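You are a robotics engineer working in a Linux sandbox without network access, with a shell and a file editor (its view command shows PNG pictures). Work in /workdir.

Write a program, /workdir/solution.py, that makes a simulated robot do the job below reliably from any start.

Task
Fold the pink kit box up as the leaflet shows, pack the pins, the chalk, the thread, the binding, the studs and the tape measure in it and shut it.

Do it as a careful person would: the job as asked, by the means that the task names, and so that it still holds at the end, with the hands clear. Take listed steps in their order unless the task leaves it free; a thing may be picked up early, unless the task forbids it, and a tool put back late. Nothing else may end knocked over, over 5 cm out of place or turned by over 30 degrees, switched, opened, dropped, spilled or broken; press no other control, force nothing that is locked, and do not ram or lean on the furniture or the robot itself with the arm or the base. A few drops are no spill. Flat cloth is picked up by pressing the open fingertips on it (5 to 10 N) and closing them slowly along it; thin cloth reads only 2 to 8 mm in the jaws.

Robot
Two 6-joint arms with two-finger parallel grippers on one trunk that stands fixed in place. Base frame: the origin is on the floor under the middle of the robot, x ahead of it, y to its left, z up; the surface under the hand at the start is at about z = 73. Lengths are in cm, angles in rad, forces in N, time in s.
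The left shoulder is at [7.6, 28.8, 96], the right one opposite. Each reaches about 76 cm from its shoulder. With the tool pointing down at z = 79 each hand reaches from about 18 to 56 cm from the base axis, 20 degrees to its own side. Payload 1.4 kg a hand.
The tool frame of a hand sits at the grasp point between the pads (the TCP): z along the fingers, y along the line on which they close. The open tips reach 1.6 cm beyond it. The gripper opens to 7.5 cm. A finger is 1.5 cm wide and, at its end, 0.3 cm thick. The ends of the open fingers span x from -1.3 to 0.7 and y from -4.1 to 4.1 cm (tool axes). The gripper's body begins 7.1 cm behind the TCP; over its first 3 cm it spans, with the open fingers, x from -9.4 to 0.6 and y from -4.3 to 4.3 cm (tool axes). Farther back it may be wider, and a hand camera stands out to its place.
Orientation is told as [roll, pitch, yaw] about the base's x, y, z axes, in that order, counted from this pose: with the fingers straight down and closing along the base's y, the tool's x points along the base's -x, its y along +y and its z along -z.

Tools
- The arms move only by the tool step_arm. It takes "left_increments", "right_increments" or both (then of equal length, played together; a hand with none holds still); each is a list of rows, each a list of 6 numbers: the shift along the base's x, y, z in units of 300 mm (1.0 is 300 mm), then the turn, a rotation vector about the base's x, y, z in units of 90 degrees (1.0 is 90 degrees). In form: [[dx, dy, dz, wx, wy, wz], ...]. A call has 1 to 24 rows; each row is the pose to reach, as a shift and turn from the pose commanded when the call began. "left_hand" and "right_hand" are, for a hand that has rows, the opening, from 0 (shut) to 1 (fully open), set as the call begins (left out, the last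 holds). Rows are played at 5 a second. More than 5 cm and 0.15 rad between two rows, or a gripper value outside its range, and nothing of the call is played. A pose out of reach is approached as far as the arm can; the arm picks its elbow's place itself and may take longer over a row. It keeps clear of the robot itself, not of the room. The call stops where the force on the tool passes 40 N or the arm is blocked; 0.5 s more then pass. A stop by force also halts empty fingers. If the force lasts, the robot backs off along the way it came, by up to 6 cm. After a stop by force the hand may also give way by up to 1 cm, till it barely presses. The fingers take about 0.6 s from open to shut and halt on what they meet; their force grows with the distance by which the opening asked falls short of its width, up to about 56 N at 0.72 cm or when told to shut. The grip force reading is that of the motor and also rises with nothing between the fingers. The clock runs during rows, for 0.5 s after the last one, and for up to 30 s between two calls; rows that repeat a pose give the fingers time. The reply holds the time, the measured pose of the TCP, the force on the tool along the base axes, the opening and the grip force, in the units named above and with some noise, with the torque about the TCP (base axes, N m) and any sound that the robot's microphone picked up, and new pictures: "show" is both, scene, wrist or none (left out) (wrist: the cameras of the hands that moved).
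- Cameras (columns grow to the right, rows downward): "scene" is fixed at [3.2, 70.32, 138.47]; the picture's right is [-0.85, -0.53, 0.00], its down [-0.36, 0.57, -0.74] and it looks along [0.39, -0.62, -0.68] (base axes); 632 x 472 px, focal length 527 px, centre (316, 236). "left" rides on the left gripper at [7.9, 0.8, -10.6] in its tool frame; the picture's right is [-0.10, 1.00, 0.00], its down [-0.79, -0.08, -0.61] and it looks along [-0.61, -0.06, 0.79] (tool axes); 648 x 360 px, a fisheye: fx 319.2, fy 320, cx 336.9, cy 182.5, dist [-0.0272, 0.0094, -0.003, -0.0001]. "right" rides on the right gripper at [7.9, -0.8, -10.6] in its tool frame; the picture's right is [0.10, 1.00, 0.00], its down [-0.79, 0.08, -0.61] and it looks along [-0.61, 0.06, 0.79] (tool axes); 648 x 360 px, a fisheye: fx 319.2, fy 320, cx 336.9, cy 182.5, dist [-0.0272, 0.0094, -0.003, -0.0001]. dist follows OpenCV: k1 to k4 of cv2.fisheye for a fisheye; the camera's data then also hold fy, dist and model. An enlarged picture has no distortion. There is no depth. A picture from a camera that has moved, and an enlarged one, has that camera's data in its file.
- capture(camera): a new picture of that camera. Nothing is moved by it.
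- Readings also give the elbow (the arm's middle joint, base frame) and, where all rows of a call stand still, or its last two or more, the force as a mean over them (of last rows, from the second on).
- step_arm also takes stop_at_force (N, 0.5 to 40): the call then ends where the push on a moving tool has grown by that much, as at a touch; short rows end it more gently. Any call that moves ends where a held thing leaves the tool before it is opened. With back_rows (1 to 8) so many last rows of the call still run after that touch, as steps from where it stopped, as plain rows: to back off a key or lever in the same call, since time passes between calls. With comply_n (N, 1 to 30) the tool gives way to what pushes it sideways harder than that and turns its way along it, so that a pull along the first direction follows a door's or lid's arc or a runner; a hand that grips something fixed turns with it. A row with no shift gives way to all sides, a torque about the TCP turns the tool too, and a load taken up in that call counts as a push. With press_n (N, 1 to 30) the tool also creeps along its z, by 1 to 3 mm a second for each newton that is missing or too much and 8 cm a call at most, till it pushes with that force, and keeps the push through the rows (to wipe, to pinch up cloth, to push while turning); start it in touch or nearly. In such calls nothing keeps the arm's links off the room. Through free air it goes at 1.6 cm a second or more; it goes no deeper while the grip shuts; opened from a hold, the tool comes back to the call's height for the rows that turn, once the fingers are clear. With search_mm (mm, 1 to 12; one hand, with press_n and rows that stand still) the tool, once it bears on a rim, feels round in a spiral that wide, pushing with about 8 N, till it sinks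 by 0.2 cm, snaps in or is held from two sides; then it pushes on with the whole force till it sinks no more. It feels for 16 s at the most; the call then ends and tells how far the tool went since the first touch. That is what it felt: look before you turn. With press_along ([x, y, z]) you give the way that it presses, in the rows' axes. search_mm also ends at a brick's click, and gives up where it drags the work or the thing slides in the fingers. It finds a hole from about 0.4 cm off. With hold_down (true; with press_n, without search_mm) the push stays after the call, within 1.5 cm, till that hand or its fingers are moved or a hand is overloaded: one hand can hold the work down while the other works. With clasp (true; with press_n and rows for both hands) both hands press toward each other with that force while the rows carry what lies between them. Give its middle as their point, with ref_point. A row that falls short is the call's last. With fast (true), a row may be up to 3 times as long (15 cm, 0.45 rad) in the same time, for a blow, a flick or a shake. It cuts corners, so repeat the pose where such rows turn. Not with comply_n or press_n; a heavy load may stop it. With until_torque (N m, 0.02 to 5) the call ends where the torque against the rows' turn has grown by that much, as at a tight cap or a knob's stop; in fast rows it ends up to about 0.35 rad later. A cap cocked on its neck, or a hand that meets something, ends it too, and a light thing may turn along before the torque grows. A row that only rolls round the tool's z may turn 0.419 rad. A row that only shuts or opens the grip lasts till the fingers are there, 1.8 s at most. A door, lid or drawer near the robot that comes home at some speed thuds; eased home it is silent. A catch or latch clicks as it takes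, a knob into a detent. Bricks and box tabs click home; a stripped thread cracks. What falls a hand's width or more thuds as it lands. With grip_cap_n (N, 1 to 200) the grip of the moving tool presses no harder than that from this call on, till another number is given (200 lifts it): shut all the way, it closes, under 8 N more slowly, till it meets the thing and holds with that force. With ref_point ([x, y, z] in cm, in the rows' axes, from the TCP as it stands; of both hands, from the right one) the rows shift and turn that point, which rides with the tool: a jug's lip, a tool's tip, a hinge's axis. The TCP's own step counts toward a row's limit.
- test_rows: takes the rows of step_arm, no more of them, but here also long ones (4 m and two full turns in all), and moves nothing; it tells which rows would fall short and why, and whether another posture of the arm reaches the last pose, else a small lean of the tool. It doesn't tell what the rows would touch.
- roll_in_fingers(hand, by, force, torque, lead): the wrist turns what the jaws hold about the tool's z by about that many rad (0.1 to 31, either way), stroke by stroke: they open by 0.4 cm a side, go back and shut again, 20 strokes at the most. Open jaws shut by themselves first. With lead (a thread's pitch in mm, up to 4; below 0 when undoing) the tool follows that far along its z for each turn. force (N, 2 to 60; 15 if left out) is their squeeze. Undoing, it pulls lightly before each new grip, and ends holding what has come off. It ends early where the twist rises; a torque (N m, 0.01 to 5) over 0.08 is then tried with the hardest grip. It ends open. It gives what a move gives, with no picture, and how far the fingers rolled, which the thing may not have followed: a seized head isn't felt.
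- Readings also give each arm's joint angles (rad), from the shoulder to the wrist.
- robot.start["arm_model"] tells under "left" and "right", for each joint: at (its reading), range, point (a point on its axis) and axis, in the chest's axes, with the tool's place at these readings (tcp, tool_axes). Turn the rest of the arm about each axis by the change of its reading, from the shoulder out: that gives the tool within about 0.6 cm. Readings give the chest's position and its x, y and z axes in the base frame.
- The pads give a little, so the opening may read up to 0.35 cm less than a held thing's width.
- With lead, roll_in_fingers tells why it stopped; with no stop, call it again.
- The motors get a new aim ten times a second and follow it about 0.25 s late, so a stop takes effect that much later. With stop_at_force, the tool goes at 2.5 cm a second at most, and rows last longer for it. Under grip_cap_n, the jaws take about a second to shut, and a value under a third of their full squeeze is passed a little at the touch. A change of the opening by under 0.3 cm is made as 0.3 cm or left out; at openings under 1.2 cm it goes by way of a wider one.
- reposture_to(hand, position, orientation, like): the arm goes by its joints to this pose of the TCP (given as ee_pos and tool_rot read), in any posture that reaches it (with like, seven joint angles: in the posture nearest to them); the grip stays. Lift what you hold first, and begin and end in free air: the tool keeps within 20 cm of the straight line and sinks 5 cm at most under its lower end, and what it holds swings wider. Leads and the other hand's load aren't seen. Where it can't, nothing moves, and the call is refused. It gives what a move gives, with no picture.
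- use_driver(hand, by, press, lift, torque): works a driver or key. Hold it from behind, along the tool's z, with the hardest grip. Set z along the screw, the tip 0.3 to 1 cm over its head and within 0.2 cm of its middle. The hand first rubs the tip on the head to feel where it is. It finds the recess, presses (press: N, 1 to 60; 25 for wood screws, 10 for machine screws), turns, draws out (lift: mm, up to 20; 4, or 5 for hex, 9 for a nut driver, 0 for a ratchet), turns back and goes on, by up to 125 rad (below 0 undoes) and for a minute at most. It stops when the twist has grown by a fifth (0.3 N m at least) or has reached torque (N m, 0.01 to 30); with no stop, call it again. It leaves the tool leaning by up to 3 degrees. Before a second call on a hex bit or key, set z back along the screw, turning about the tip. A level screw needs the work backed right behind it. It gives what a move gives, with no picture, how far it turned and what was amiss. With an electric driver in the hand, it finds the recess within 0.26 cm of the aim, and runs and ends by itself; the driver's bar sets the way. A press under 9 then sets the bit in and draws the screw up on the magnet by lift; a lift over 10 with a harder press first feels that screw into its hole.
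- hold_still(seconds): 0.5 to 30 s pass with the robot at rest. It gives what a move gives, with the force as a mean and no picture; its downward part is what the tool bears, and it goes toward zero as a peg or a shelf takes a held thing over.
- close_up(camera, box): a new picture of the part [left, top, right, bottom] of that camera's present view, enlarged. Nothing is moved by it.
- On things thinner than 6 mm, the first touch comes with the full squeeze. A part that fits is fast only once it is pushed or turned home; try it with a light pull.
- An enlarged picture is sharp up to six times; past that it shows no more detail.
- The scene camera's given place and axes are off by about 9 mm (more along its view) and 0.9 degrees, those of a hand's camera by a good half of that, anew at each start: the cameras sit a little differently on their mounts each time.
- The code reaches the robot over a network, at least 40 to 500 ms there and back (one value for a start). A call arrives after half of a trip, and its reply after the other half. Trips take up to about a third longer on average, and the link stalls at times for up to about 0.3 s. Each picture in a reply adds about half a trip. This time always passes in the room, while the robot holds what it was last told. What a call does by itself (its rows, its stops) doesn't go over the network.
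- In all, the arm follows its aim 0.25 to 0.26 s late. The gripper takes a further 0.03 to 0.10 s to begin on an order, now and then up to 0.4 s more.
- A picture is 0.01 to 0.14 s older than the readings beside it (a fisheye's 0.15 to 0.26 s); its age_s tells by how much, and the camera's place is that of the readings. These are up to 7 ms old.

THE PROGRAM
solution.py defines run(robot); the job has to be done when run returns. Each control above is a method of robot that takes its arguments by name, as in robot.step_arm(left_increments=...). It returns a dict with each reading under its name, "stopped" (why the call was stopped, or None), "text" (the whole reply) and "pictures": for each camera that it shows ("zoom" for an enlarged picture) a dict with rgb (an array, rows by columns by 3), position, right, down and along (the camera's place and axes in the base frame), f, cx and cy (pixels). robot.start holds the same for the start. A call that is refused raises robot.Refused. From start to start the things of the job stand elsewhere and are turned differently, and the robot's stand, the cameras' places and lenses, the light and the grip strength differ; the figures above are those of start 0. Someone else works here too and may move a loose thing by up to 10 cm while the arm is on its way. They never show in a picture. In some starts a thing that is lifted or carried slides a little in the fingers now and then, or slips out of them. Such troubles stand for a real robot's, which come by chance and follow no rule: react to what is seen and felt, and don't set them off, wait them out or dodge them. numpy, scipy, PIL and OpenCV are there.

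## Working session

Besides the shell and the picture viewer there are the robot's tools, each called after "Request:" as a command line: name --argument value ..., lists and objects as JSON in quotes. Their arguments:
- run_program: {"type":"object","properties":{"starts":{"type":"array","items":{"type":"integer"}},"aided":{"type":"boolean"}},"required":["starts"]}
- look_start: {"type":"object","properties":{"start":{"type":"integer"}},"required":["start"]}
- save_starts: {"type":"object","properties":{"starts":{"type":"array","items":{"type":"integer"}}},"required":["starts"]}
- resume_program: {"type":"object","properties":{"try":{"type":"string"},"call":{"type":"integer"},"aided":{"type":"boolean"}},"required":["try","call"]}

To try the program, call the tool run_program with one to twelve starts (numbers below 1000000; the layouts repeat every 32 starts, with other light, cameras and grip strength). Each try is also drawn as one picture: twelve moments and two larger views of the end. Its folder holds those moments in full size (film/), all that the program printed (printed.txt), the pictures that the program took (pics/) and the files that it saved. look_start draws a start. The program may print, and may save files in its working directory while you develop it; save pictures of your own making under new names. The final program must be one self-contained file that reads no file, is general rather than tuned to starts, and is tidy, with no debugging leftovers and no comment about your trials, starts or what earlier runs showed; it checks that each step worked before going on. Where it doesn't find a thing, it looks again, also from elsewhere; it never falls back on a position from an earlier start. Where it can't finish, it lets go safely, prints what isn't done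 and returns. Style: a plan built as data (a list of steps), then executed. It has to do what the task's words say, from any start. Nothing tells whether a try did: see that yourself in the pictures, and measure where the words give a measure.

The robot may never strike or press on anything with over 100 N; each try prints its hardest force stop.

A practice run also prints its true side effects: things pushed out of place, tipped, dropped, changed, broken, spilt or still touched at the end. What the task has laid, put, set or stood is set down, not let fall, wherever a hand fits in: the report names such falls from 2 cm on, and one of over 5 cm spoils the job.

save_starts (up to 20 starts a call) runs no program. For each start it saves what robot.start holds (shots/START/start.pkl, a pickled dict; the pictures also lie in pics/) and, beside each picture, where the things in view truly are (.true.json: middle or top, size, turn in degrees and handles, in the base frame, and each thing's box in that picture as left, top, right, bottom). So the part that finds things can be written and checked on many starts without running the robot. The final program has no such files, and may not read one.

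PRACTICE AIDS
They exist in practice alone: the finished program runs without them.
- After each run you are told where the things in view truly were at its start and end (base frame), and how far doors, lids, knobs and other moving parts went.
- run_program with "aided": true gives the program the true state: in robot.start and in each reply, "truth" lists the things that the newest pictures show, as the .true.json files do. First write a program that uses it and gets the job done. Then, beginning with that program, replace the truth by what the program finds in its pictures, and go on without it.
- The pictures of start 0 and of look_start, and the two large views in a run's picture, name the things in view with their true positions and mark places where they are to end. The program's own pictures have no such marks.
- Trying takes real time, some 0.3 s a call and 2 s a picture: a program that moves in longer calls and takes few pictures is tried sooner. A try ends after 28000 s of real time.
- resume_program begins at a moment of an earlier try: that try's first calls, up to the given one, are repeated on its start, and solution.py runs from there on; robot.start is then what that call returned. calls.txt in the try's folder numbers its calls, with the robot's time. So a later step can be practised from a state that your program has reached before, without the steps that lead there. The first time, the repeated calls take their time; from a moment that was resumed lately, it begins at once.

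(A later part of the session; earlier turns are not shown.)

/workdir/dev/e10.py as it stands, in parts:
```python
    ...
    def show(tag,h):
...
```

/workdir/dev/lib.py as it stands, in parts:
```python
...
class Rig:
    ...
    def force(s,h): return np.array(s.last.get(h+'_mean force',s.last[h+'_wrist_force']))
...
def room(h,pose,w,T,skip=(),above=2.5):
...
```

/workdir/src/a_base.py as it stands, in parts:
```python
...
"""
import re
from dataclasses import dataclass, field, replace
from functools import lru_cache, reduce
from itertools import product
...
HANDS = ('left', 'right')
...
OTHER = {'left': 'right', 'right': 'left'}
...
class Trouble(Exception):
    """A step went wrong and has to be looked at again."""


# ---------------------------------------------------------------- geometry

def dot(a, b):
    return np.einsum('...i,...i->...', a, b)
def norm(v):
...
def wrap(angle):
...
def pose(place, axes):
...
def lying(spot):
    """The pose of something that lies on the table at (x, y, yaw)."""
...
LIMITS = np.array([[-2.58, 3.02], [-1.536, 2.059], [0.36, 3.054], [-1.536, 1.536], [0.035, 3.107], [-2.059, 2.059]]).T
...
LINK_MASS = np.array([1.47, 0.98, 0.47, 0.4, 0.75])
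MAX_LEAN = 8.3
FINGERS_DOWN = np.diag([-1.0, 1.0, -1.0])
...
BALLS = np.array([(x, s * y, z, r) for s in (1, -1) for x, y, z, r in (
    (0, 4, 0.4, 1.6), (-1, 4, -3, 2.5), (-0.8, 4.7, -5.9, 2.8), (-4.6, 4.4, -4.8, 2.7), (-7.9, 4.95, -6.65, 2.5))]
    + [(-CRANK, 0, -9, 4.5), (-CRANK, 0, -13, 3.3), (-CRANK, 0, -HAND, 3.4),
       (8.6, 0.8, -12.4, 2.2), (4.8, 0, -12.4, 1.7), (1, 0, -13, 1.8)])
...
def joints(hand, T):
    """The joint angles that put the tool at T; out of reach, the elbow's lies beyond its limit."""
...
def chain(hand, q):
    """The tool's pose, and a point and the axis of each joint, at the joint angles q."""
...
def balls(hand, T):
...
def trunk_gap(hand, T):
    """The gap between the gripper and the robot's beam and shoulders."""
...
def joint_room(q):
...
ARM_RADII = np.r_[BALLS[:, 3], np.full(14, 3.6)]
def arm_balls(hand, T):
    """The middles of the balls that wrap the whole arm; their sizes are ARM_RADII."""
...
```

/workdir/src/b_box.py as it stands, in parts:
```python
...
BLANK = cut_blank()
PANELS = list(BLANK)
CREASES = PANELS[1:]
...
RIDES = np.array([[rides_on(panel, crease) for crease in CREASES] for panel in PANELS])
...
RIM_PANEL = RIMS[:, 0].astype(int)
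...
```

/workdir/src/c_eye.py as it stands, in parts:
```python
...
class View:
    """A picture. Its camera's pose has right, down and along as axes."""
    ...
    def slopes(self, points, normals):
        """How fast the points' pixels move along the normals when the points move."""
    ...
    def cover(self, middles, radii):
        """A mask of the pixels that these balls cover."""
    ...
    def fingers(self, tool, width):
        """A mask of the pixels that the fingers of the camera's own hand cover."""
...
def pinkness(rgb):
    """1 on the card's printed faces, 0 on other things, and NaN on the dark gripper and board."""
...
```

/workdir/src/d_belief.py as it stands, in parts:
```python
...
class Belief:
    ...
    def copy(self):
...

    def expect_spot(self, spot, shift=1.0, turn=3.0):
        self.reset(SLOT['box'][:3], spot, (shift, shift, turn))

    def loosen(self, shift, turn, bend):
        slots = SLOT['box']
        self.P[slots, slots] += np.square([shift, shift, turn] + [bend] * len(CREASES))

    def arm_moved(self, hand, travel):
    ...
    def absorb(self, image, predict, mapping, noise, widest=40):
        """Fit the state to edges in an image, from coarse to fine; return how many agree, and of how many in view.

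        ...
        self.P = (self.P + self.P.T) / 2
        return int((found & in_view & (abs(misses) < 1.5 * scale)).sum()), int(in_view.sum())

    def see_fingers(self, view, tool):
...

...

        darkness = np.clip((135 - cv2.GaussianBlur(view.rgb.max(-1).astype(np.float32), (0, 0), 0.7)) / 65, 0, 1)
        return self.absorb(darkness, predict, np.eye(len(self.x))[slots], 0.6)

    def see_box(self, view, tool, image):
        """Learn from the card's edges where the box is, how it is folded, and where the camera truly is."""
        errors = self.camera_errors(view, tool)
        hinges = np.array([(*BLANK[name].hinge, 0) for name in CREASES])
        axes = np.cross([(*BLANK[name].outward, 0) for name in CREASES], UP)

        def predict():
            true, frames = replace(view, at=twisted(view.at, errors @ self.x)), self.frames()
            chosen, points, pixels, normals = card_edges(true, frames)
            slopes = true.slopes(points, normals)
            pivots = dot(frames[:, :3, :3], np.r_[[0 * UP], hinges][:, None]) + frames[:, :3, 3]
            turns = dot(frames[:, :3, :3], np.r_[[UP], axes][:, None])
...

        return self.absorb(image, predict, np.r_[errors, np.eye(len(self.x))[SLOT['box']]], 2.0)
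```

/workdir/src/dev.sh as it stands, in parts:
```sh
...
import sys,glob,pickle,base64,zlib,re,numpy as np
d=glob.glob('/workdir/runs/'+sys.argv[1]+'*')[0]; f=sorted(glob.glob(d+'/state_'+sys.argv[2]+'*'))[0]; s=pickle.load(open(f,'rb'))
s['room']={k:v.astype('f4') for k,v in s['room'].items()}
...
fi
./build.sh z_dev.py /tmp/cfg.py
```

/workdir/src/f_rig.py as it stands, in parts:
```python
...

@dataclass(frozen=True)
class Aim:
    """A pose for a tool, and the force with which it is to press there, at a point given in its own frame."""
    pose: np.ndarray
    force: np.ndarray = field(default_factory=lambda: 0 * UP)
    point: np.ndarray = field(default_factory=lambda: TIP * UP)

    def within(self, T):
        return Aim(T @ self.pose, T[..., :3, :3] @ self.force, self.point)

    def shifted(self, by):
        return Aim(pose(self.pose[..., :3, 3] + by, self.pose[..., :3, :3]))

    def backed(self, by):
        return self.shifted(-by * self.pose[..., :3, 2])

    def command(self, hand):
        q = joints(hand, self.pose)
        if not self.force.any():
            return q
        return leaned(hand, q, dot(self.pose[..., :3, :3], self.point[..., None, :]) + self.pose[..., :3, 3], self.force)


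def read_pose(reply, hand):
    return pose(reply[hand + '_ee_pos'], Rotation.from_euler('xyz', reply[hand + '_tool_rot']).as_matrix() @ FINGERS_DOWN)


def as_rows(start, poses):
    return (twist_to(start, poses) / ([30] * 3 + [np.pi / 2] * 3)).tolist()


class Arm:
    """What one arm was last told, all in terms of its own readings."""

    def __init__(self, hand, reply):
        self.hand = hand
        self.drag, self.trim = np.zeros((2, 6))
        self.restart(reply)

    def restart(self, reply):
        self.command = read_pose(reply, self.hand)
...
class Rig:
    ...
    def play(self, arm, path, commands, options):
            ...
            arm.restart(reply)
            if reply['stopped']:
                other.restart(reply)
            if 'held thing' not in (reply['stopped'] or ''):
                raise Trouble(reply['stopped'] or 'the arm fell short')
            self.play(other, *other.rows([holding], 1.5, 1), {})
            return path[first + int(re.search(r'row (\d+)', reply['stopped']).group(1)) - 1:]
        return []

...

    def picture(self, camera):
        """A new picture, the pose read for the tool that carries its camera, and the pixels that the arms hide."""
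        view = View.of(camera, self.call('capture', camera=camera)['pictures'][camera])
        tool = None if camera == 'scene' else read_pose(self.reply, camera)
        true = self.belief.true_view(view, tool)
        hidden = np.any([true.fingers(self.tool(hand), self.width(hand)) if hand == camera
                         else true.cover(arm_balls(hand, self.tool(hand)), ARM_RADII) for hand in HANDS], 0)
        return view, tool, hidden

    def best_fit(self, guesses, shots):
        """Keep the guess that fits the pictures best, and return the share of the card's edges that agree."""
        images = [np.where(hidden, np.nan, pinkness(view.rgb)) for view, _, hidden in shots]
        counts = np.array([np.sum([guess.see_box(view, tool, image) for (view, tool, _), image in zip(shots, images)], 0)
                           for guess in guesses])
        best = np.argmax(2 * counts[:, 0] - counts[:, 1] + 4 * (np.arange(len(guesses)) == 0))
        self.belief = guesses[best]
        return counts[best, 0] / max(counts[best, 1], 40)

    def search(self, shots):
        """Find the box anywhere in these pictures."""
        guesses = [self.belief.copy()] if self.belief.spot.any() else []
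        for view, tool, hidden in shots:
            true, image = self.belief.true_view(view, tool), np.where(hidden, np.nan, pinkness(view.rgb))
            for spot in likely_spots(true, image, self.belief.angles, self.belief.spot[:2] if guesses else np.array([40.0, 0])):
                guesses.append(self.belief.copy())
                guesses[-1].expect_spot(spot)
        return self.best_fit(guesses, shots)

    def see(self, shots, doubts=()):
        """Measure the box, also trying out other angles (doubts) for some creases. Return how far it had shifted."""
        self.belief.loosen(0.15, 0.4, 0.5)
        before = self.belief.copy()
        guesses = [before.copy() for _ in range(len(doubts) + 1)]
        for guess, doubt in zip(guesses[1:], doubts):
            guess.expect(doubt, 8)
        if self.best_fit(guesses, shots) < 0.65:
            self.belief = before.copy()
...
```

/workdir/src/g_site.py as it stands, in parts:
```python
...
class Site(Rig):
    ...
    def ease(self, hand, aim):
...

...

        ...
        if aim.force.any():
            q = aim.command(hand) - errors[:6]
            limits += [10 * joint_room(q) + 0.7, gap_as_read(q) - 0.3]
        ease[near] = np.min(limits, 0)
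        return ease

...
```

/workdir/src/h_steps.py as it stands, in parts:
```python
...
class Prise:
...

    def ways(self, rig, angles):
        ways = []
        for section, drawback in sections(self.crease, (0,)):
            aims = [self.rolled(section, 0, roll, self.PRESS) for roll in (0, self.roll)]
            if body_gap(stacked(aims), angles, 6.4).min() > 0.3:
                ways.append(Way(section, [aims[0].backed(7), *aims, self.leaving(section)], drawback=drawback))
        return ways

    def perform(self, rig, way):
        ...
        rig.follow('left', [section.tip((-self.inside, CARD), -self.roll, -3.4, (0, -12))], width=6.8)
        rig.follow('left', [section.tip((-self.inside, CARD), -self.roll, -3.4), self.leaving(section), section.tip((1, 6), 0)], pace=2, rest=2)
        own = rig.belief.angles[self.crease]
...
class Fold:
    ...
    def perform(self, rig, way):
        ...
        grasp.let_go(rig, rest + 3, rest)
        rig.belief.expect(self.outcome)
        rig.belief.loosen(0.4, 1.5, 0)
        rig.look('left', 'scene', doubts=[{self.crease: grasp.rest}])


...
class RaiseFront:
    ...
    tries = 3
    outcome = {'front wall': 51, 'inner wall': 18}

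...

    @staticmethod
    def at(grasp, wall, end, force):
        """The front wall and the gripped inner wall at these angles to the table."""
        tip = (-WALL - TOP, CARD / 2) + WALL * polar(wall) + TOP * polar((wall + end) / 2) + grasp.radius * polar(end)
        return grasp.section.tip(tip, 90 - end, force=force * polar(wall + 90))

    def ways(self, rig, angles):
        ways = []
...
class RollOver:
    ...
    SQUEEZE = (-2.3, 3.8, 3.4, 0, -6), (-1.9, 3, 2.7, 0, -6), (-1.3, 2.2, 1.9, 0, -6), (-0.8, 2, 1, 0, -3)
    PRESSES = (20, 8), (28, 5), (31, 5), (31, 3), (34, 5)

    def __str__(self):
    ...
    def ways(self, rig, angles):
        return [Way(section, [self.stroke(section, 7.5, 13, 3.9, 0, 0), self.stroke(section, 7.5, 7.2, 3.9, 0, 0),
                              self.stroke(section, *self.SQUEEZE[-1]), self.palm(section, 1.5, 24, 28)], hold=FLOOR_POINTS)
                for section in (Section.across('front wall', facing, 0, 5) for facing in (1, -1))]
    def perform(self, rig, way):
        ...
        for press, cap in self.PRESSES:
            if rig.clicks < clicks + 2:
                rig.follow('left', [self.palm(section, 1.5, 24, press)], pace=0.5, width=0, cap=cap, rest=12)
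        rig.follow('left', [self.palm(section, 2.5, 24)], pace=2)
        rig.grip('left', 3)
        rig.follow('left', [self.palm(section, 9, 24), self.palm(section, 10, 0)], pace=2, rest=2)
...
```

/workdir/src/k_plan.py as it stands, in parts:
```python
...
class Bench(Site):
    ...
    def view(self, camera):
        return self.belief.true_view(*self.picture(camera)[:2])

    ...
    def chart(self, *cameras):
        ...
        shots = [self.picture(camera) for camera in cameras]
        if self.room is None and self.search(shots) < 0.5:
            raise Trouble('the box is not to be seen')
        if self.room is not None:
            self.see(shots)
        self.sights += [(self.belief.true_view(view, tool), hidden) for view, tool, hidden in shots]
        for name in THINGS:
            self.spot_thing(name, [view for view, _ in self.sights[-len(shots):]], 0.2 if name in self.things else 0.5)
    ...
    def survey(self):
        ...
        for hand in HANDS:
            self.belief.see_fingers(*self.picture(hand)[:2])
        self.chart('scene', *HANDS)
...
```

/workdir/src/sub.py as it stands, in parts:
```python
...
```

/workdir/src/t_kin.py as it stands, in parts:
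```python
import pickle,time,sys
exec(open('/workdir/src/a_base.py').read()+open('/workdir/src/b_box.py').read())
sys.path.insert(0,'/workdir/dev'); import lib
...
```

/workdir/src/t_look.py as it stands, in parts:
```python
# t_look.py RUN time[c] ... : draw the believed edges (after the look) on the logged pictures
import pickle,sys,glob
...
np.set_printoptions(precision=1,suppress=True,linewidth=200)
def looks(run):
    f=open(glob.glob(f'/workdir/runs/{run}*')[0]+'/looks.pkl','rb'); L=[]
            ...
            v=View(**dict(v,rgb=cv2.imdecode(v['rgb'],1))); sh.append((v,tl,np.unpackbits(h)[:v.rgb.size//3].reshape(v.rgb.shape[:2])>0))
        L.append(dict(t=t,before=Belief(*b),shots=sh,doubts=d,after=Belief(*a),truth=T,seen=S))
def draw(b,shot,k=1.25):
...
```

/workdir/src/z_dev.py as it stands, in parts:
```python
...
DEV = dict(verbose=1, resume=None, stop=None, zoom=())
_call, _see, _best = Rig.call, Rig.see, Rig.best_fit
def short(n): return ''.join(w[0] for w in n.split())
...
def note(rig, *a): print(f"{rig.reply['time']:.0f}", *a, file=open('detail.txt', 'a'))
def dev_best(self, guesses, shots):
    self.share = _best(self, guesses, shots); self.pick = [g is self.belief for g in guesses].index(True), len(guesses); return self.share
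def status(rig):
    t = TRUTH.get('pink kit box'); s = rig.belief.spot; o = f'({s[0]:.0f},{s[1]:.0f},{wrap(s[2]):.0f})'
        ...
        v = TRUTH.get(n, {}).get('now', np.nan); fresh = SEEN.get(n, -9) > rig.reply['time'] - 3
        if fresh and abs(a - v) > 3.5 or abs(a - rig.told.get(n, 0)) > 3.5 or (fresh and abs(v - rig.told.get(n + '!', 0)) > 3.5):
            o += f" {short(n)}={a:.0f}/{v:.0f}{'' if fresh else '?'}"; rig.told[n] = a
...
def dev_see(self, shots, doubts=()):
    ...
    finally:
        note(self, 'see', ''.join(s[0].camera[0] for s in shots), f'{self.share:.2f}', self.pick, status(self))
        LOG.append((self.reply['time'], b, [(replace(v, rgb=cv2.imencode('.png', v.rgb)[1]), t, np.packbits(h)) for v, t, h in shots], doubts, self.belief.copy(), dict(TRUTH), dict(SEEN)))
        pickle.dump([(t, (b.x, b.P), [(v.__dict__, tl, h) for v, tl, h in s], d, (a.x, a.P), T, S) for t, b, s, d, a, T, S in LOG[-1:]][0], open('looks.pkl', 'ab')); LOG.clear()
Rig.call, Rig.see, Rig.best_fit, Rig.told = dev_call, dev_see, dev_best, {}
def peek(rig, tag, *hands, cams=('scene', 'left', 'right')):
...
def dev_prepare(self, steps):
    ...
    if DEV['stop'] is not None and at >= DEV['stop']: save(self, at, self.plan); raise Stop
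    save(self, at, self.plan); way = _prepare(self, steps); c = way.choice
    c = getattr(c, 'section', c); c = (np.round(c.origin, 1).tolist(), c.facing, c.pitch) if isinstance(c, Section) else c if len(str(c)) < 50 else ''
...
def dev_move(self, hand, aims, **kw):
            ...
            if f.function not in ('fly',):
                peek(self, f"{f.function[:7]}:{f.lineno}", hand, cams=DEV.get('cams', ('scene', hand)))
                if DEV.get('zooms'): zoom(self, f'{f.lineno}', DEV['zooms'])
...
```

```bash
cd /workdir; cut -c1-190 $(ls -d runs/*|tail -1)/detail.txt
```

```text
617 slide ('right side', 0) [  44.8   24.2 -190.8] [  42.8   30.2 -196.8]
636 see l 0.95 (0, 1) (45,24,169) e[-0.9 -0.1  0.9] iw=19/24
651 see ls 0.95 (0, 1) (43,30,163) e[-1.  -0.1  0.6] iw=19/24
651 slide ('left side', 0) [  42.8   30.1 -197.4] [  34.8   34.1 -173.4]
669 see l 0.82 (0, 1) (43,30,162) e[-0.9 -0.2  0.4] iw=20/24
684 see ls 0.77 (0, 1) (35,34,-174) e[-0.9 -0.2  0.2] iw=20/24 ls=85/86
684 == 8 locking the inner wall ([5.0, -8.2], 1, 0) 0.9
703 see r 0.91 (0, 1) (35,34,-174) e[-0.8 -0.2  0.1]
705  * hold_do:1239 [36.0, 34.1, 73.2] -174.0 0 fw=47 wt=1 iw=24 r: F[ 4.8  9.4 -2.3] w0.0 off[-0.1  0.  -0.2]
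711  * hold_do:1240 [36.0, 34.1, 73.1] -174.0 0 fw=47 wt=1 iw=24 r: F[-0.2  0.2  8.2] w0.0 off[ 0.1 -0.   0.1]
715 see l 0.93 (0, 1) (35,34,-174) e[-0.9 -0.2  0.2]
716  * perform:1644 [36.0, 34.1, 73.1] -174.0 0 fw=47 wt=1 iw=24 l: F[0.  0.2 1.5] w3.91 off[-0.1 -0.2  0.1]
722  * perform:1645 [36.0, 34.1, 73.1] -174.0 0 fw=90 wt=14 iw=91 l: F[-1.7  0.3  7.3] w3.91 off[ 0.1  0.3 -0.1]
724  * perform:1647 [36.0, 34.1, 73.1] -174.0 0 fw=90 wt=12 iw=115 l: F[-0.6 -0.2  5.8] w3.41 off[ 0.2  0.4 -0.1]
726  * perform:1647 [36.0, 34.1, 73.1] -174.0 0 fw=90 wt=11 iw=128 l: F[0.7 0.  5. ] w2.73 off[ 0.2  0.5 -0.1]
728  * perform:1647 [36.0, 34.1, 73.1] -174.0 0 fw=90 wt=22 iw=128 l: F[-1.5 -1.5 11. ] w2.02 off[0.2 0.4 0.5]
731  * perform:1647 [36.0, 34.1, 73.1] -174.0 0 fw=90 wt=43 iw=125 l: F[ 0.8 -0.6  8.3] w1.25 off[0.2 0.2 0.7]
733  * perform:1648 [36.0, 34.1, 73.1] -174.0 0 fw=91 wt=56 iw=123 l: F[ 0.7 -0.7  8.2] w0.81 off[0.2 0.  0.5]
735  * perform:1649 [36.0, 34.1, 73.1] -174.0 0 fw=91 wt=57 iw=121 l: F[ 0.1  0.2 -3.2] w0.89 off[ 0.2  0.  -0.2]
738  * perform:1650 [36.1, 34.1, 73.1] -175.0 0 fw=90 wt=58 iw=120 l: F[ 1.6  0.7 -1.7] w0.88 off[ 0.3 -0.   0.1]
743  * perform:1653 [36.0, 34.1, 73.1] -175.0 0 fw=90 wt=61 iw=119 l: F[ 4.1  1.3 19.9] w0.89 off[0.7 0.  0.4]
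748  * perform:1653 [36.0, 34.1, 73.1] -174.0 0 fw=90 wt=65 iw=115 l: F[ 2.3  0.8 27.1] w0.9 off[0.8 0.  0.3]
752 ['heard: click, click']
752  * perform:1653 [36.0, 34.1, 73.1] -174.0 0 fw=90 wt=80 iw=100 l: F[ 4.   2.  27.9] w0.94 off[0.9 0.  0. ]
754  * perform:1654 [36.0, 34.1, 73.2] -175.0 1 fw=90 wt=80 iw=100 l: F[ 2.5  0.9 -4.3] w0.94 off[ 0.5 -0.  -0.2]
756  * perform:1655 [36.1, 34.1, 73.1] -175.0 0 fw=90 wt=79 iw=100 l: F[ 0.4  0.2 -2.3] w3.04 off[ 0.5  0.  -0.2]
759  * perform:1656 [36.1, 34.1, 73.1] -175.0 0 fw=90 wt=79 iw=100 l: F[ 2.8  0.  -0.7] w3.04 off[ 0.   0.1 -0.1]
762  * lift_ho:1251 [36.1, 34.1, 73.1] -175.0 0 fw=90 wt=79 iw=100 r: F[-0.6 -1.4 -1.6] w0.0 off[ 0.3  0.3 -0.4]
762 see lrs 0.95 (0, 1) (35,34,-174) e[-1.  -0.2  1. ] fw=90/90 wt=80/79 iw=100/100 ls=89/89?
stopped
cpu 23
```

```bash
cd /workdir/src; cat t_plan.py t_room.py; ls /tmp/rooms.pkl; cd ..; python3 dev/tile.py 067 'z*.png' 2>&1 | tail -1; cat dev/tile.py
```

```text
import pickle,time,sys,glob
exec(''.join(open(f).read() for f in sorted(glob.glob('/workdir/src/[a-k]_*.py'))))
np.set_printoptions(precision=1,suppress=True,linewidth=200)
ROOMS=pickle.load(open('/tmp/rooms.pkl','rb'))
def make(s):
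    class R: start=pickle.load(open(f'/workdir/shots/{s}/start.pkl','rb'))
    spot,room,places,tr=ROOMS[s]; rig=Bench(R); rig.room=Room.__new__(Room); rig.room.__dict__.update(room); rig.belief.expect_spot(spot)
    for n,p in zip(THINGS,places): rig.things[n]=np.array([*p,tr.get(n,tr['binding'])['yaw']]),.9
    return rig
if __name__=='__main__':
  for s in map(int,sys.argv[1:]):
    rig=make(s); plan=best_plan(rig); out=f'{s} {rig.belief.spot}:'; t0=time.time(); legs=[]
    def slide(h,path):
        global out
        rig.belief.expect_spot(path[-1]); out+=f" >{'drag' if not h.choice else ''}({path[-1][0]:.0f},{path[-1][1]:.0f},{wrap(path[-1][2]):.0f})"; legs.append(1)
        if h.choice: rig.belief.expect({h.choice[0]:max(50,rig.belief.angles[h.choice[0]])})
    rig.slide=slide
    for k,st in enumerate(plan):
        if st.done(rig): continue
        try: rig.prepare(plan[k:]); r=rig.choose(st.ways(rig,rig.belief.angles),rig.frame)[0]; out+=f' {type(st).__name__[:2]}'+(f'{r:.1f}' if r<1 else '')
        except Trouble as e: out+=f' !!{type(st).__name__}'
        if st.outcome: rig.belief.expect(st.outcome)
    print(out,len(legs),'legs',round(time.time()-t0),'s',flush=True)
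import pickle,time,sys,json
exec(''.join(open(f'/workdir/src/{f}.py').read() for f in('a_base','b_box','c_eye','d_belief','e_room')))
np.set_printoptions(precision=1,suppress=True,linewidth=200)
def tool(r,h): return pose(r[h+'_ee_pos'],Rotation.from_euler('xyz',r[h+'_tool_rot']).as_matrix()@FINGERS_DOWN)
ims=[]; OUT={}
for s in range(32):
    t0=time.time(); st=pickle.load(open(f'/workdir/shots/{s}/start.pkl','rb')); tr={}
    for c in('scene','left','right'): tr.update({t['name']:t for t in json.load(open(f'/workdir/shots/{s}/pics/000_{c}.true.json'))['things']})
    b=Belief(); V={c:View.of(c,st['pictures'][c]) for c in('scene','left','right')}; T={h:tool(st,h) for h in HANDS}; T['scene']=None
    hid={c:np.any([V[c].cover(arm_balls(h,T[h]),ARM_RADII+1) for h in HANDS if h!=c],0) for c in V}; I={c:np.where(hid[c],np.nan,pinkness(V[c].rgb)) for c in V}
    for h in HANDS: b.see_fingers(V[h],T[h])
    res=[]
    for sp in likely_spots(V['scene'],I['scene'],b.angles,np.array([40,15.])):
        c=b.copy(); c.expect_spot(sp); g=c.see_box(V['scene'],None,I['scene']); res.append((2*g[0]-g[1],g,c))
    res.sort(key=lambda r:-r[0]); b=res[0][2]; G=[b.see_box(V[h],T[h],I[h]) for h in HANDS]; e=b.spot-[*tr['pink kit box']['centre'][:2],tr['pink kit box']['yaw']]; e[2]=wrap(e[2])
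    W={c:b.true_view(V[c],T[c]) for c in V}; txt=''; places=[]
    for n,th in THINGS.items():
        f=sorted(sum((find_thing(W[c],th,lambda p:.9) for c in V),[]),key=lambda f:f[0])
        if n in tr: places.append(tr[n]['centre'][:2])
        elif f: places.append(f[0][1][:2])
        if f and n in tr: txt+=f" {f[0][0]:.2f}/{norm(f[0][1][:2]-tr[n]['centre'][:2]):.1f}"+('' if th.round else f"/{wrap(2*(f[0][1][2]-tr[n]['yaw']))/2:.0f}")
        else: txt+=' ?' if f else ' --'
    print(s,[r[1] for r in res[:2]],G,e,txt,round(time.time()-t0,1))
    R=Room([(W[c],hid[c]) for c in V],b.frames(),np.array(places)); OUT[s]=b.spot,R.__dict__,np.array(places),tr
    u=W['scene'].project(PLANE).astype('f4'); im=cv2.remap(V['scene'].rgb,u[...,0],u[...,1],cv2.INTER_LINEAR)
    im[R.to_tall<0]=im[R.to_tall<0]//2+(100,0,0); im[abs(R.to_edge)<.6]=0,0,255; im[abs(R.to_board)<.6]=0,255,0; im=im[::-1,::-1].copy(); cv2.putText(im,str(s),(5,20),0,.7,(0,255,0),2); ims.append(im)
ims+=[0*ims[0]]*3
cv2.imwrite('/tmp/a.png',np.vstack([np.hstack(ims[i:i+5]) for i in range(0,35,5)])[...,::-1]); pickle.dump(OUT,open('/tmp/rooms.pkl','wb'))
/tmp/rooms.pkl
/workdir/runs/067_start28 18
import sys,glob
from PIL import Image,ImageDraw
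d=sorted(glob.glob('/workdir/runs/*'))[-1] if len(sys.argv)<2 or sys.argv[1]=='-' else glob.glob('/workdir/runs/'+sys.argv[1]+'*')[0]
pat=sys.argv[2] if len(sys.argv)>2 else 'z*.png'
cols=int(sys.argv[3]) if len(sys.argv)>3 else 3
w=int(sys.argv[4]) if len(sys.argv)>4 else 500
fs=sorted(glob.glob(d+'/'+pat))
if len(sys.argv)>5: fs=eval('fs['+sys.argv[5]+']')
ims=[Image.open(f) for f in fs]
ims=[i.resize((w,int(i.height*w/i.width))) for i in ims]
h=max(i.height for i in ims)
W=Image.new('RGB',(cols*w,h*((len(ims)+cols-1)//cols)))
for i,m in enumerate(ims):
    ImageDraw.Draw(m).text((3,3),fs[i].split('/')[-1][:-4],fill=(0,255,0))
    W.paste(m,((i%cols)*w,(i//cols)*h))
W.save('/tmp/a.png'); print(d,len(fs))
```

```bash
cd /workdir; python3 dev/tile.py 067 'z*.png' 3 480 '3:15:2'
```

```text
/workdir/runs/067_start28 6
```

View /tmp/a.png

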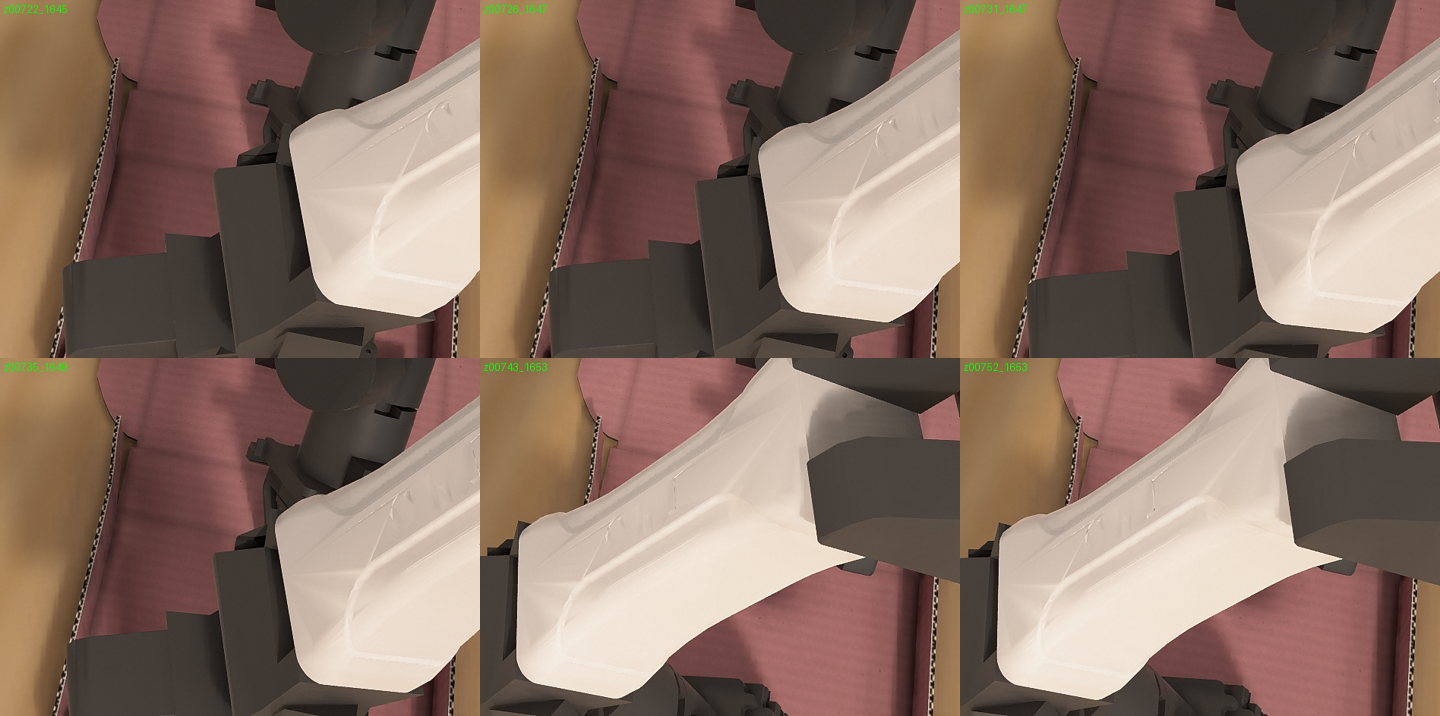

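```bash
cd /workdir/src; cat > t_state.py <<'E'
# load(run, prefix) -> offline rig at a saved state
import pickle,time,sys,glob
exec(''.join(open(f).read() for f in sorted(glob.glob('/workdir/src/[a-k]_*.py'))))
np.set_printoptions(precision=2,suppress=True,linewidth=200)
def load(run,pre,k=0):
    r=glob.glob(f'/workdir/runs/{run}*')[0]; d=pickle.load(open(sorted(glob.glob(r+f'/state_{pre}*'))[k],'rb')); s=int(r.split('start')[1])%32
    class R: start=pickle.load(open(f'/workdir/shots/{s}/start.pkl','rb'))
    rig=Bench(R); rig.belief=Belief(*d['belief']); rig.room=Room.__new__(Room); rig.room.__dict__.update(d['room']); rig.things,rig.packed=d['things'],d['packed']
    return rig,make_plan(d['first'],OTHER[d['first']])
def explain(rig,way,frame=None):
    frame=rig.frame if frame is None else frame
    for h in HANDS:
        for a in getattr(way,h):
            a=a.within(frame); e=rig.belief.x[SLOT[h]]; q=joints(h,a.pose)-e[:6]; c=a.command(h)-e[:6]; rm=lambda q:np.minimum(q-LIMITS[0],LIMITS[1]-q)
            print(h,a.pose[:3,3].round(0),'room',rm(q).min().round(2),'j',rm(q).argmin()+1,'cmd',rm(c).min().round(2),'j',rm(c).argmin()+1,'trunk',trunk_gap(h,a.pose).round(1),'room',rig.room.gap(balls(h,a.pose),BALLS[:,3]).round(1),'lean',norm(chain(h,c+e[:6])[0][:3,3]-a.pose[:3,3]).round(1))
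    if len(way.hold): print('stance',rig.find_stance(way,rig.belief.angles,frame)[0])
E
python3 - <<'E'
exec(open('/workdir/src/t_state.py').read())
for run,k in (('066',1),):
    rig,plan=load(run,'08',k); print(rig.belief.spot, rig.belief.x[SLOT['left'][:6]])
    for w in plan[8].ways(rig,rig.belief.angles): explain(rig,w)
    print(); w=plan[8].ways(rig,rig.belief.angles)[0]; explain(rig,w,lying((35,34,-174)))
    for sp in ((38,25,-170),(35,20,-170),(32,15,180),(32,10,150),(35,0,0),(45,10,-90),(36,10,90),(36,20,90)):
        print(sp,[round(rig.rate(w,lying(sp)[None])[0],2) for w in plan[8].ways(rig,rig.belief.angles)],[round(rig.find_stance(w,rig.belief.angles,lying(sp))[0],2) for w in plan[8].ways(rig,rig.belief.angles)])
E
```

```text
[  39.66   32.29 -186.06] [-0.03 -0.01  0.01  0.02 -0.05 -0.01]
left [37. 50. 88.] room 0.5 j 4 cmd 0.5 j 4 trunk 18.9 room 6.8 lean 0.0
left [37. 50. 82.] room 0.69 j 4 cmd 0.69 j 4 trunk 15.5 room 6.8 lean 0.0
left [36. 41. 77.] room 0.97 j 4 cmd 0.99 j 4 trunk 9.9 room 16.5 lean 0.5
left [36. 41. 76.] room 0.43 j 4 cmd 0.5 j 4 trunk 16.5 room 16.8 lean 6.7
stance 0.7074237757257045
left [46. 49. 88.] room -0.49 j 6 cmd -0.49 j 6 trunk 21.8 room 7.0 lean 0.0
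left [46. 49. 82.] room -0.49 j 6 cmd -0.49 j 6 trunk 20.5 room 7.0 lean 0.0
left [45. 40. 77.] room -0.71 j 6 cmd -0.71 j 6 trunk 19.2 room 16.7 lean 1.2
left [45. 40. 76.] room -0.66 j 6 cmd -0.66 j 6 trunk 15.7 room 16.4 lean 7.6
stance 0.8371043072520994

left [28. 51. 88.] room 0.6 j 4 cmd 0.6 j 4 trunk 12.3 room 5.3 lean 0.0
left [28. 51. 82.] room 0.82 j 4 cmd 0.82 j 4 trunk 10.0 room 5.3 lean 0.0
left [29. 41. 77.] room 0.85 j 3 cmd 0.84 j 3 trunk 3.9 room 15.0 lean 0.3
left [30. 41. 76.] room 0.59 j 4 cmd 0.65 j 4 trunk 10.4 room 14.7 lean 5.2
stance 0.6422262521578892
(38, 25, -170) [np.float64(2.0), np.float64(-9.69)] [np.float64(0.76), np.float64(1.07)]
(35, 20, -170) [np.float64(2.0), np.float64(-7.63)] [np.float64(0.76), np.float64(1.04)]
(32, 15, 180) [np.float64(1.54), np.float64(-7.46)] [np.float64(0.55), np.float64(0.86)]
(32, 10, 150) [np.float64(2.0), np.float64(-9.75)] [np.float64(0.72), np.float64(0.68)]
(35, 0, 0) [np.float64(-0.77), np.float64(-1.34)] [np.float64(-0.01), np.float64(-0.01)]
(45, 10, -90) [np.float64(-1.12), np.float64(2.0)] [np.float64(-0.0), np.float64(-0.0)]
(36, 10, 90) [np.float64(-1.34), np.float64(-0.25)] [np.float64(0.84), np.float64(1.07)]
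(36, 20, 90) [np.float64(2.0), np.float64(2.0)] [np.float64(0.81), np.float64(0.8)]
```

```bash
cd /workdir/src; python3 - <<'E'
import sys; sys.path.insert(0,'/workdir/src')
from sub import sub
# per-panel agreement
sub('d_belief.py','''        slots = SLOT['box']
        self.P[slots, slots] += np.square([shift, shift, turn] + [bend] * len(CREASES))
''','''        """The box may have moved, and the creases that have been worked may have given."""
        slots = SLOT['box']
        self.P[slots, slots] += np.square([shift, shift, turn] + [bend if abs(a) > 4 else 0.2 * bend for a in self.angles.values()])
''')
sub('d_belief.py','from coarse to fine; return how many agree, and of how many in view.','from coarse to fine; return which of them agree, and which are in view.')
sub('d_belief.py','''        return int((found & in_view & (abs(misses) < 1.5 * scale)).sum()), int(in_view.sum())''','''        return found & in_view & (abs(misses) < 1.5 * scale), in_view''')
sub('d_belief.py','''        return self.absorb(darkness, predict, np.eye(len(self.x))[slots], 0.6)''','''        self.absorb(darkness, predict, np.eye(len(self.x))[slots], 0.6)''')
sub('d_belief.py','''        """Learn from the card's edges where the box is, how it is folded, and where the camera truly is."""
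        errors = self.camera_errors(view, tool)
''','''        """Learn from the card's edges where the box is, how it is folded, and where the camera truly is.

        Return for each panel how many points of its edges agree with the picture, and how many are in view.
        """
        errors, panels = self.camera_errors(view, tool), []
''')
sub('d_belief.py','''            slopes = true.slopes(points, normals)
            pivots''','''            panels[:], slopes = RIM_PANEL[chosen], true.slopes(points, normals)
            pivots''')
sub('d_belief.py','''        return self.absorb(image, predict, np.r_[errors, np.eye(len(self.x))[SLOT['box']]], 2.0)''','''        verdicts = self.absorb(image, predict, np.r_[errors, np.eye(len(self.x))[SLOT['box']]], 2.0)
        return np.array([np.bincount(np.array(panels, int), verdict, len(PANELS)) for verdict in verdicts])''')
sub('d_belief.py','''    def expect_spot(self''','''    def supposing(self, angles):
        guess = self.copy()
        guess.expect(angles, 8)
        return guess

    def expect_spot(self''')
s=open('/workdir/src/f_rig.py').read()
i=s.index('    def picture(self, camera):')
s=s[:i]+'''    def picture(self, camera):
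        view = View.of(camera, self.call('capture', camera=camera)['pictures'][camera])
        tool = None if camera == 'scene' else read_pose(self.reply, camera)
        true = self.belief.true_view(view, tool)
        hidden = np.any([true.fingers(self.tool(hand), self.width(hand)) if hand == camera
                         else true.cover(arm_balls(hand, self.tool(hand)), ARM_RADII) for hand in HANDS], 0)
        return Shot(view, tool, hidden, np.where(hidden, np.nan, pinkness(view.rgb)))

    def search(self, prior, shots):
        """The best fit of the box to these pictures, wherever it lies."""
        known, guesses = prior.spot.any(), []
        for shot in shots:
            true = prior.true_view(shot.view, shot.tool)
            for spot in likely_spots(true, shot.pink, prior.angles, prior.spot[:2] if known else np.array([40.0, 0])):
                guesses.append(prior.copy())
                guesses[-1].expect_spot(spot)
        return Fit.best(([prior] if known else []) + guesses, shots)

    def see(self, shots, doubts=()):
        """Measure the box, also trying out other angles (doubts) for some creases. Return how far it had shifted."""
        before = self.belief.copy()
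        before.loosen(0.15, 0.4, 1.5)
        fit = Fit.best([before] + [before.supposing(doubt) for doubt in doubts], shots)
        if fit.share < 0.65:
            fit.guess.loosen(0.5, 1.5, 3)
            shots = [self.picture('scene')] + [shot for shot in shots if shot.view.camera != 'scene']
            fit = self.search(fit.guess, shots)
        fit = fit.mended(shots)
        if fit.share < 0.5:
            raise Trouble('the box is not to be made out')
        self.belief = fit.belief
        return norm(self.belief.spot[:2] - before.spot[:2]) + 0.25 * abs(wrap(self.belief.spot[2] - before.spot[2]))

    def look(self, *cameras, doubts=()):
        return self.see([self.picture(camera) for camera in cameras], doubts)
'''
open('/workdir/src/f_rig.py','w').write(s)
open('/workdir/src/d_belief.py','a').write('''

@dataclass(frozen=True)
class Shot:
    """A picture, the pose read for the tool that carries its camera, the pixels that the robot hides, and the pink."""
    view: View
    tool: np.ndarray
    hidden: np.ndarray
    pink: np.ndarray


@dataclass(frozen=True)
class Fit:
    """A guess, what pictures make of it, and for each panel how many edge points agree with them and how many show."""
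    guess: Belief
    belief: Belief
    agree: np.ndarray
    shown: np.ndarray

    @classmethod
    def of(cls, guess, shots):
        belief = guess.copy()
        return cls(guess, belief, *sum(belief.see_box(shot.view, shot.tool, shot.pink) for shot in shots))

    @classmethod
    def best(cls, guesses, shots):
        """The best fit among guesses, of which the first is the likeliest."""
        first, *others = (cls.of(guess, shots) for guess in guesses)
        return max([first] + [fit for fit in others if fit.score > first.score + 3], key=lambda fit: fit.score)

    @property
    def score(self):
        return 1.6 * self.agree.sum() - 0.6 * self.shown.sum()

    @property
    def share(self):
        return self.agree.sum() / max(self.shown.sum(), 40)

    def mended(self, shots):
        """Where the edges of what turns on a crease do not agree, try out all angles of that crease."""
        fit = self
        for crease, rides in zip(CREASES, RIDES.T):
            if fit.shown[rides].sum() > 10 and fit.agree[rides].sum() < 0.5 * fit.shown[rides].sum():
                other = Fit.best([fit.guess.supposing({crease: angle}) for angle in range(0, 115, 14)], shots)
                if other.score > fit.score + 8 and other.agree[rides].sum() > max(8, 0.65 * other.shown[rides].sum()):
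                    fit = other
        return fit
''')
sub('k_plan.py',"        return self.belief.true_view(*self.picture(camera)[:2])","        shot = self.picture(camera)\n        return self.belief.true_view(shot.view, shot.tool)")
sub('k_plan.py','''        if self.room is None and self.search(shots) < 0.5:
            raise Trouble('the box is not to be seen')
        if self.room is not None:
            self.see(shots)
        self.sights += [(self.belief.true_view(view, tool), hidden) for view, tool, hidden in shots]
''','''        if not self.belief.spot.any():
            self.belief.expect_spot(self.search(self.belief, shots).belief.spot)
        self.see(shots)
        self.sights += [(self.belief.true_view(shot.view, shot.tool), shot.hidden) for shot in shots]
''')
sub('k_plan.py',"            self.belief.see_fingers(*self.picture(hand)[:2])","            shot = self.picture(hand)\n            self.belief.see_fingers(shot.view, shot.tool)")
# stops
sub('f_rig.py','''            if reply['stopped']:
                other.restart(reply)
            if 'held thing' not in (reply['stopped'] or ''):
                raise Trouble(reply['stopped'] or 'the arm fell short')
            self.play(other, *other.rows([holding], 1.5, 1), {})
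            return''','''            if not reply['stopped']:
                raise Trouble('the arm fell short')
            other.restart(reply)
            if holding.force.any():
                self.play(other, *other.rows([holding], 1.5, 1), {})
            if 'held thing' not in reply['stopped']:
                raise Halted(reply['stopped'])
            return''')
sub('a_base.py','''    """A step went wrong and has to be looked at again."""
''','''    """A step went wrong and has to be looked at again."""


class Halted(Trouble):
    """An arm met too much resistance."""
''')
sub('a_base.py','MAX_LEAN = 8.3','MAX_LEAN = 8.7')
sub('a_base.py','import re\n','import re\nfrom contextlib import suppress\n')
sub('g_site.py','''            q = aim.command(hand) - errors[:6]
            limits += [10 * joint_room(q) + 0.7, gap_as_read(q) - 0.3]
''','''            q = aim.command(hand)
            lean = norm((chain(hand, q)[0] - aim.pose)[:, :3, 3])
            limits += [10 * joint_room(q - errors[:6]) + 0.7, gap_as_read(q - errors[:6]) - 0.3, MAX_LEAN + 0.4 - lean]
''')
sub('h_steps.py',"    PRESSES = (20, 8), (28, 5), (31, 5), (31, 3), (34, 5)\n","    # The palm's force, and the jaws' cap on theirs.\n    PRESSES = (22, 8), (31, 5), (35, 5), (35, 2), (37, 9), (37, 4), (40, 5), (37, 2), (44, 5)\n")
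sub('h_steps.py','''            if rig.clicks < clicks + 2:
                rig.follow('left', [self.palm(section, 1.5, 24, press)], pace=0.5, width=0, cap=cap, rest=12)
''','''            if rig.clicks < clicks + 2:
                with suppress(Halted):
                    rig.follow('left', [self.palm(section, 1.5, 24, press)], pace=0.5, width=0, cap=cap, rest=18)
''')
sub('h_steps.py',"self.palm(section, 1.5, 24, 28)], hold","self.palm(section, 1.5, 24, 35)], hold")
sub('h_steps.py',"outcome = {'front wall': 51, 'inner wall': 18}","outcome = {'front wall': 49, 'inner wall': 23}")
sub('h_steps.py',"self.leaving(section), section.tip((1, 6), 0)], pace=2, rest=2)","self.leaving(section), self.viewing(section)], pace=2, rest=2)")
sub('h_steps.py',"*aims, self.leaving(section)], drawback","*aims, self.leaving(section), self.viewing(section)], drawback")
sub('h_steps.py','''    def ways(self, rig, angles):
        ways = []
        for section, drawback in sections(self.crease, (0,)):''','''    @staticmethod
    def viewing(section):
        return section.tip((0, 6), -25)

    def ways(self, rig, angles):
        ways = []
        for section, drawback in sections(self.crease, (0,)):''')
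sub('h_steps.py','''        rig.belief.expect(self.outcome)
        rig.belief.loosen(0.4, 1.5, 0)
''','''        rig.belief.expect(self.outcome)
        rig.belief.expect({name: -7 for name in CREASES if BLANK[name].parent == self.crease}, 3)
        rig.belief.loosen(0.4, 1.5, 0)
''')
# overlay
sub('z_dev.py',"_call, _see, _best = Rig.call, Rig.see, Rig.best_fit","_call, _see, _mended = Rig.call, Rig.see, Fit.mended")
sub('z_dev.py','''def dev_best(self, guesses, shots):
    self.share = _best(self, guesses, shots); self.pick = [g is self.belief for g in guesses].index(True), len(guesses); return self.share
''','''def dev_mended(self, shots):
    f = _mended(self, shots); DEV['fit'] = f"{f.share:.2f}" + ('' if f is self else ' MENDED') + ''.join(f' !{short(n)}{a:.0f}/{s:.0f}' for n, a, s in zip(PANELS, f.agree, f.shown) if s > 10 and a < .5 * s); return f
Fit.mended = dev_mended
''')
sub('z_dev.py',"''.join(s[0].camera[0] for s in shots), f'{self.share:.2f}', self.pick, status(self))","''.join(s.view.camera[0] for s in shots), DEV.get('fit'), status(self))")
sub('z_dev.py',"[(replace(v, rgb=cv2.imencode('.png', v.rgb)[1]), t, np.packbits(h)) for v, t, h in shots]","[(replace(s.view, rgb=cv2.imencode('.png', s.view.rgb)[1]), s.tool, np.packbits(s.hidden)) for s in shots]")
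sub('z_dev.py',"Rig.call, Rig.see, Rig.best_fit, Rig.told = dev_call, dev_see, dev_best, {}","Rig.call, Rig.see, Rig.told = dev_call, dev_see, {}")
sub('z_dev.py',"save(self, at, self.plan); way = _prepare(self, steps); c = way.choice","save(self, at, self.plan); t = self.reply['time']; way = _prepare(self, steps); c = way.choice\n    if self.reply['time'] > t: save(self, at, self.plan)")
sub('z_dev.py',"if fresh and abs(a - v) > 3.5 or abs","if fresh and abs(a - v) > 6 or abs")
sub('z_dev.py',"peek(self, f\"{f.function[:7]}:{f.lineno}\"","peek(self, f\"{f.function[:4]}:{f.lineno}\"")
sub('dev.sh',"f=sorted(glob.glob(d+'/state_'+sys.argv[2]+'*'))[0]","f=sorted(glob.glob(d+'/state_'+sys.argv[2]+'*'))[0]")
sub('t_look.py',"        L.append(dict(t=t,","        L.append(dict(S=[Shot(v,tl,h,np.where(h,np.nan,pinkness(v.rgb))) for v,tl,h in sh] if full else 0,t=t,")
sub('t_look.py',"def looks(run):","def looks(run,full=0):")
E
python3 - <<'E'
import sys; sys.argv=['x']; __name__='x'
exec(open('/workdir/src/t_look.py').read()); import time
L=looks('066',1)
for l in L:
    if l['t']>770 or 205<l['t']<215:
        t=time.time(); b=l['before'].copy(); b.loosen(.15,.4,1.5); f=Fit.best([b]+[b.supposing(d) for d in l['doubts']],l['S']); m=f.mended(l['S'])
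        print(round(l['t']),round(f.share,2),m is f,[(n,round(m.belief.angles[n]),round(l['truth'].get(n,{}).get('now',0)),int(m.agree[PANELS.index(n)]),int(m.shown[PANELS.index(n)])) for n in CREASES[:3]],round(time.time()-t,1))
E
```

```text
210 0.92 True [('front wall', 0, 0, 0, 0), ('wall top', 0, 0, 0, 0), ('inner wall', 0, 0, 0, 0)] 0.3
213 0.89 True [('front wall', 0, 0, 0, 0), ('wall top', 0, 0, 0, 0), ('inner wall', 0, 0, 0, 0)] 0.1
774 0.92 True [('front wall', 54, 52, 30, 35), ('wall top', 27, 39, 34, 39), ('inner wall', 85, 73, 80, 88)] 1.3
782 0.87 True [('front wall', 54, 52, 1, 1), ('wall top', 28, 39, 0, 2), ('inner wall', 85, 73, 70, 81)] 0.1
792 0.95 True [('front wall', 53, 52, 28, 28), ('wall top', 28, 39, 19, 19), ('inner wall', 85, 73, 0, 0)] 0.1
842 0.69 False [('front wall', -4, 20, 10, 16), ('wall top', 36, 41, 0, 1), ('inner wall', 67, 73, 66, 75)] 4.1
850 0.87 True [('front wall', 47, 20, 0, 0), ('wall top', 22, 41, 0, 1), ('inner wall', 82, 73, 25, 29)] 0.1
861 0.79 True [('front wall', 45, 20, 7, 10), ('wall top', 23, 41, 0, 17), ('inner wall', 83, 73, 0, 0)] 2.3
907 0.66 True [('front wall', 61, 13, 22, 48), ('wall top', 30, 40, 8, 15), ('inner wall', 29, 73, 24, 100)] 12.3
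927 0.89 True [('front wall', 68, 13, 7, 11), ('wall top', 16, 40, 6, 11), ('inner wall', 76, 73, 0, 3)] 1.2
```

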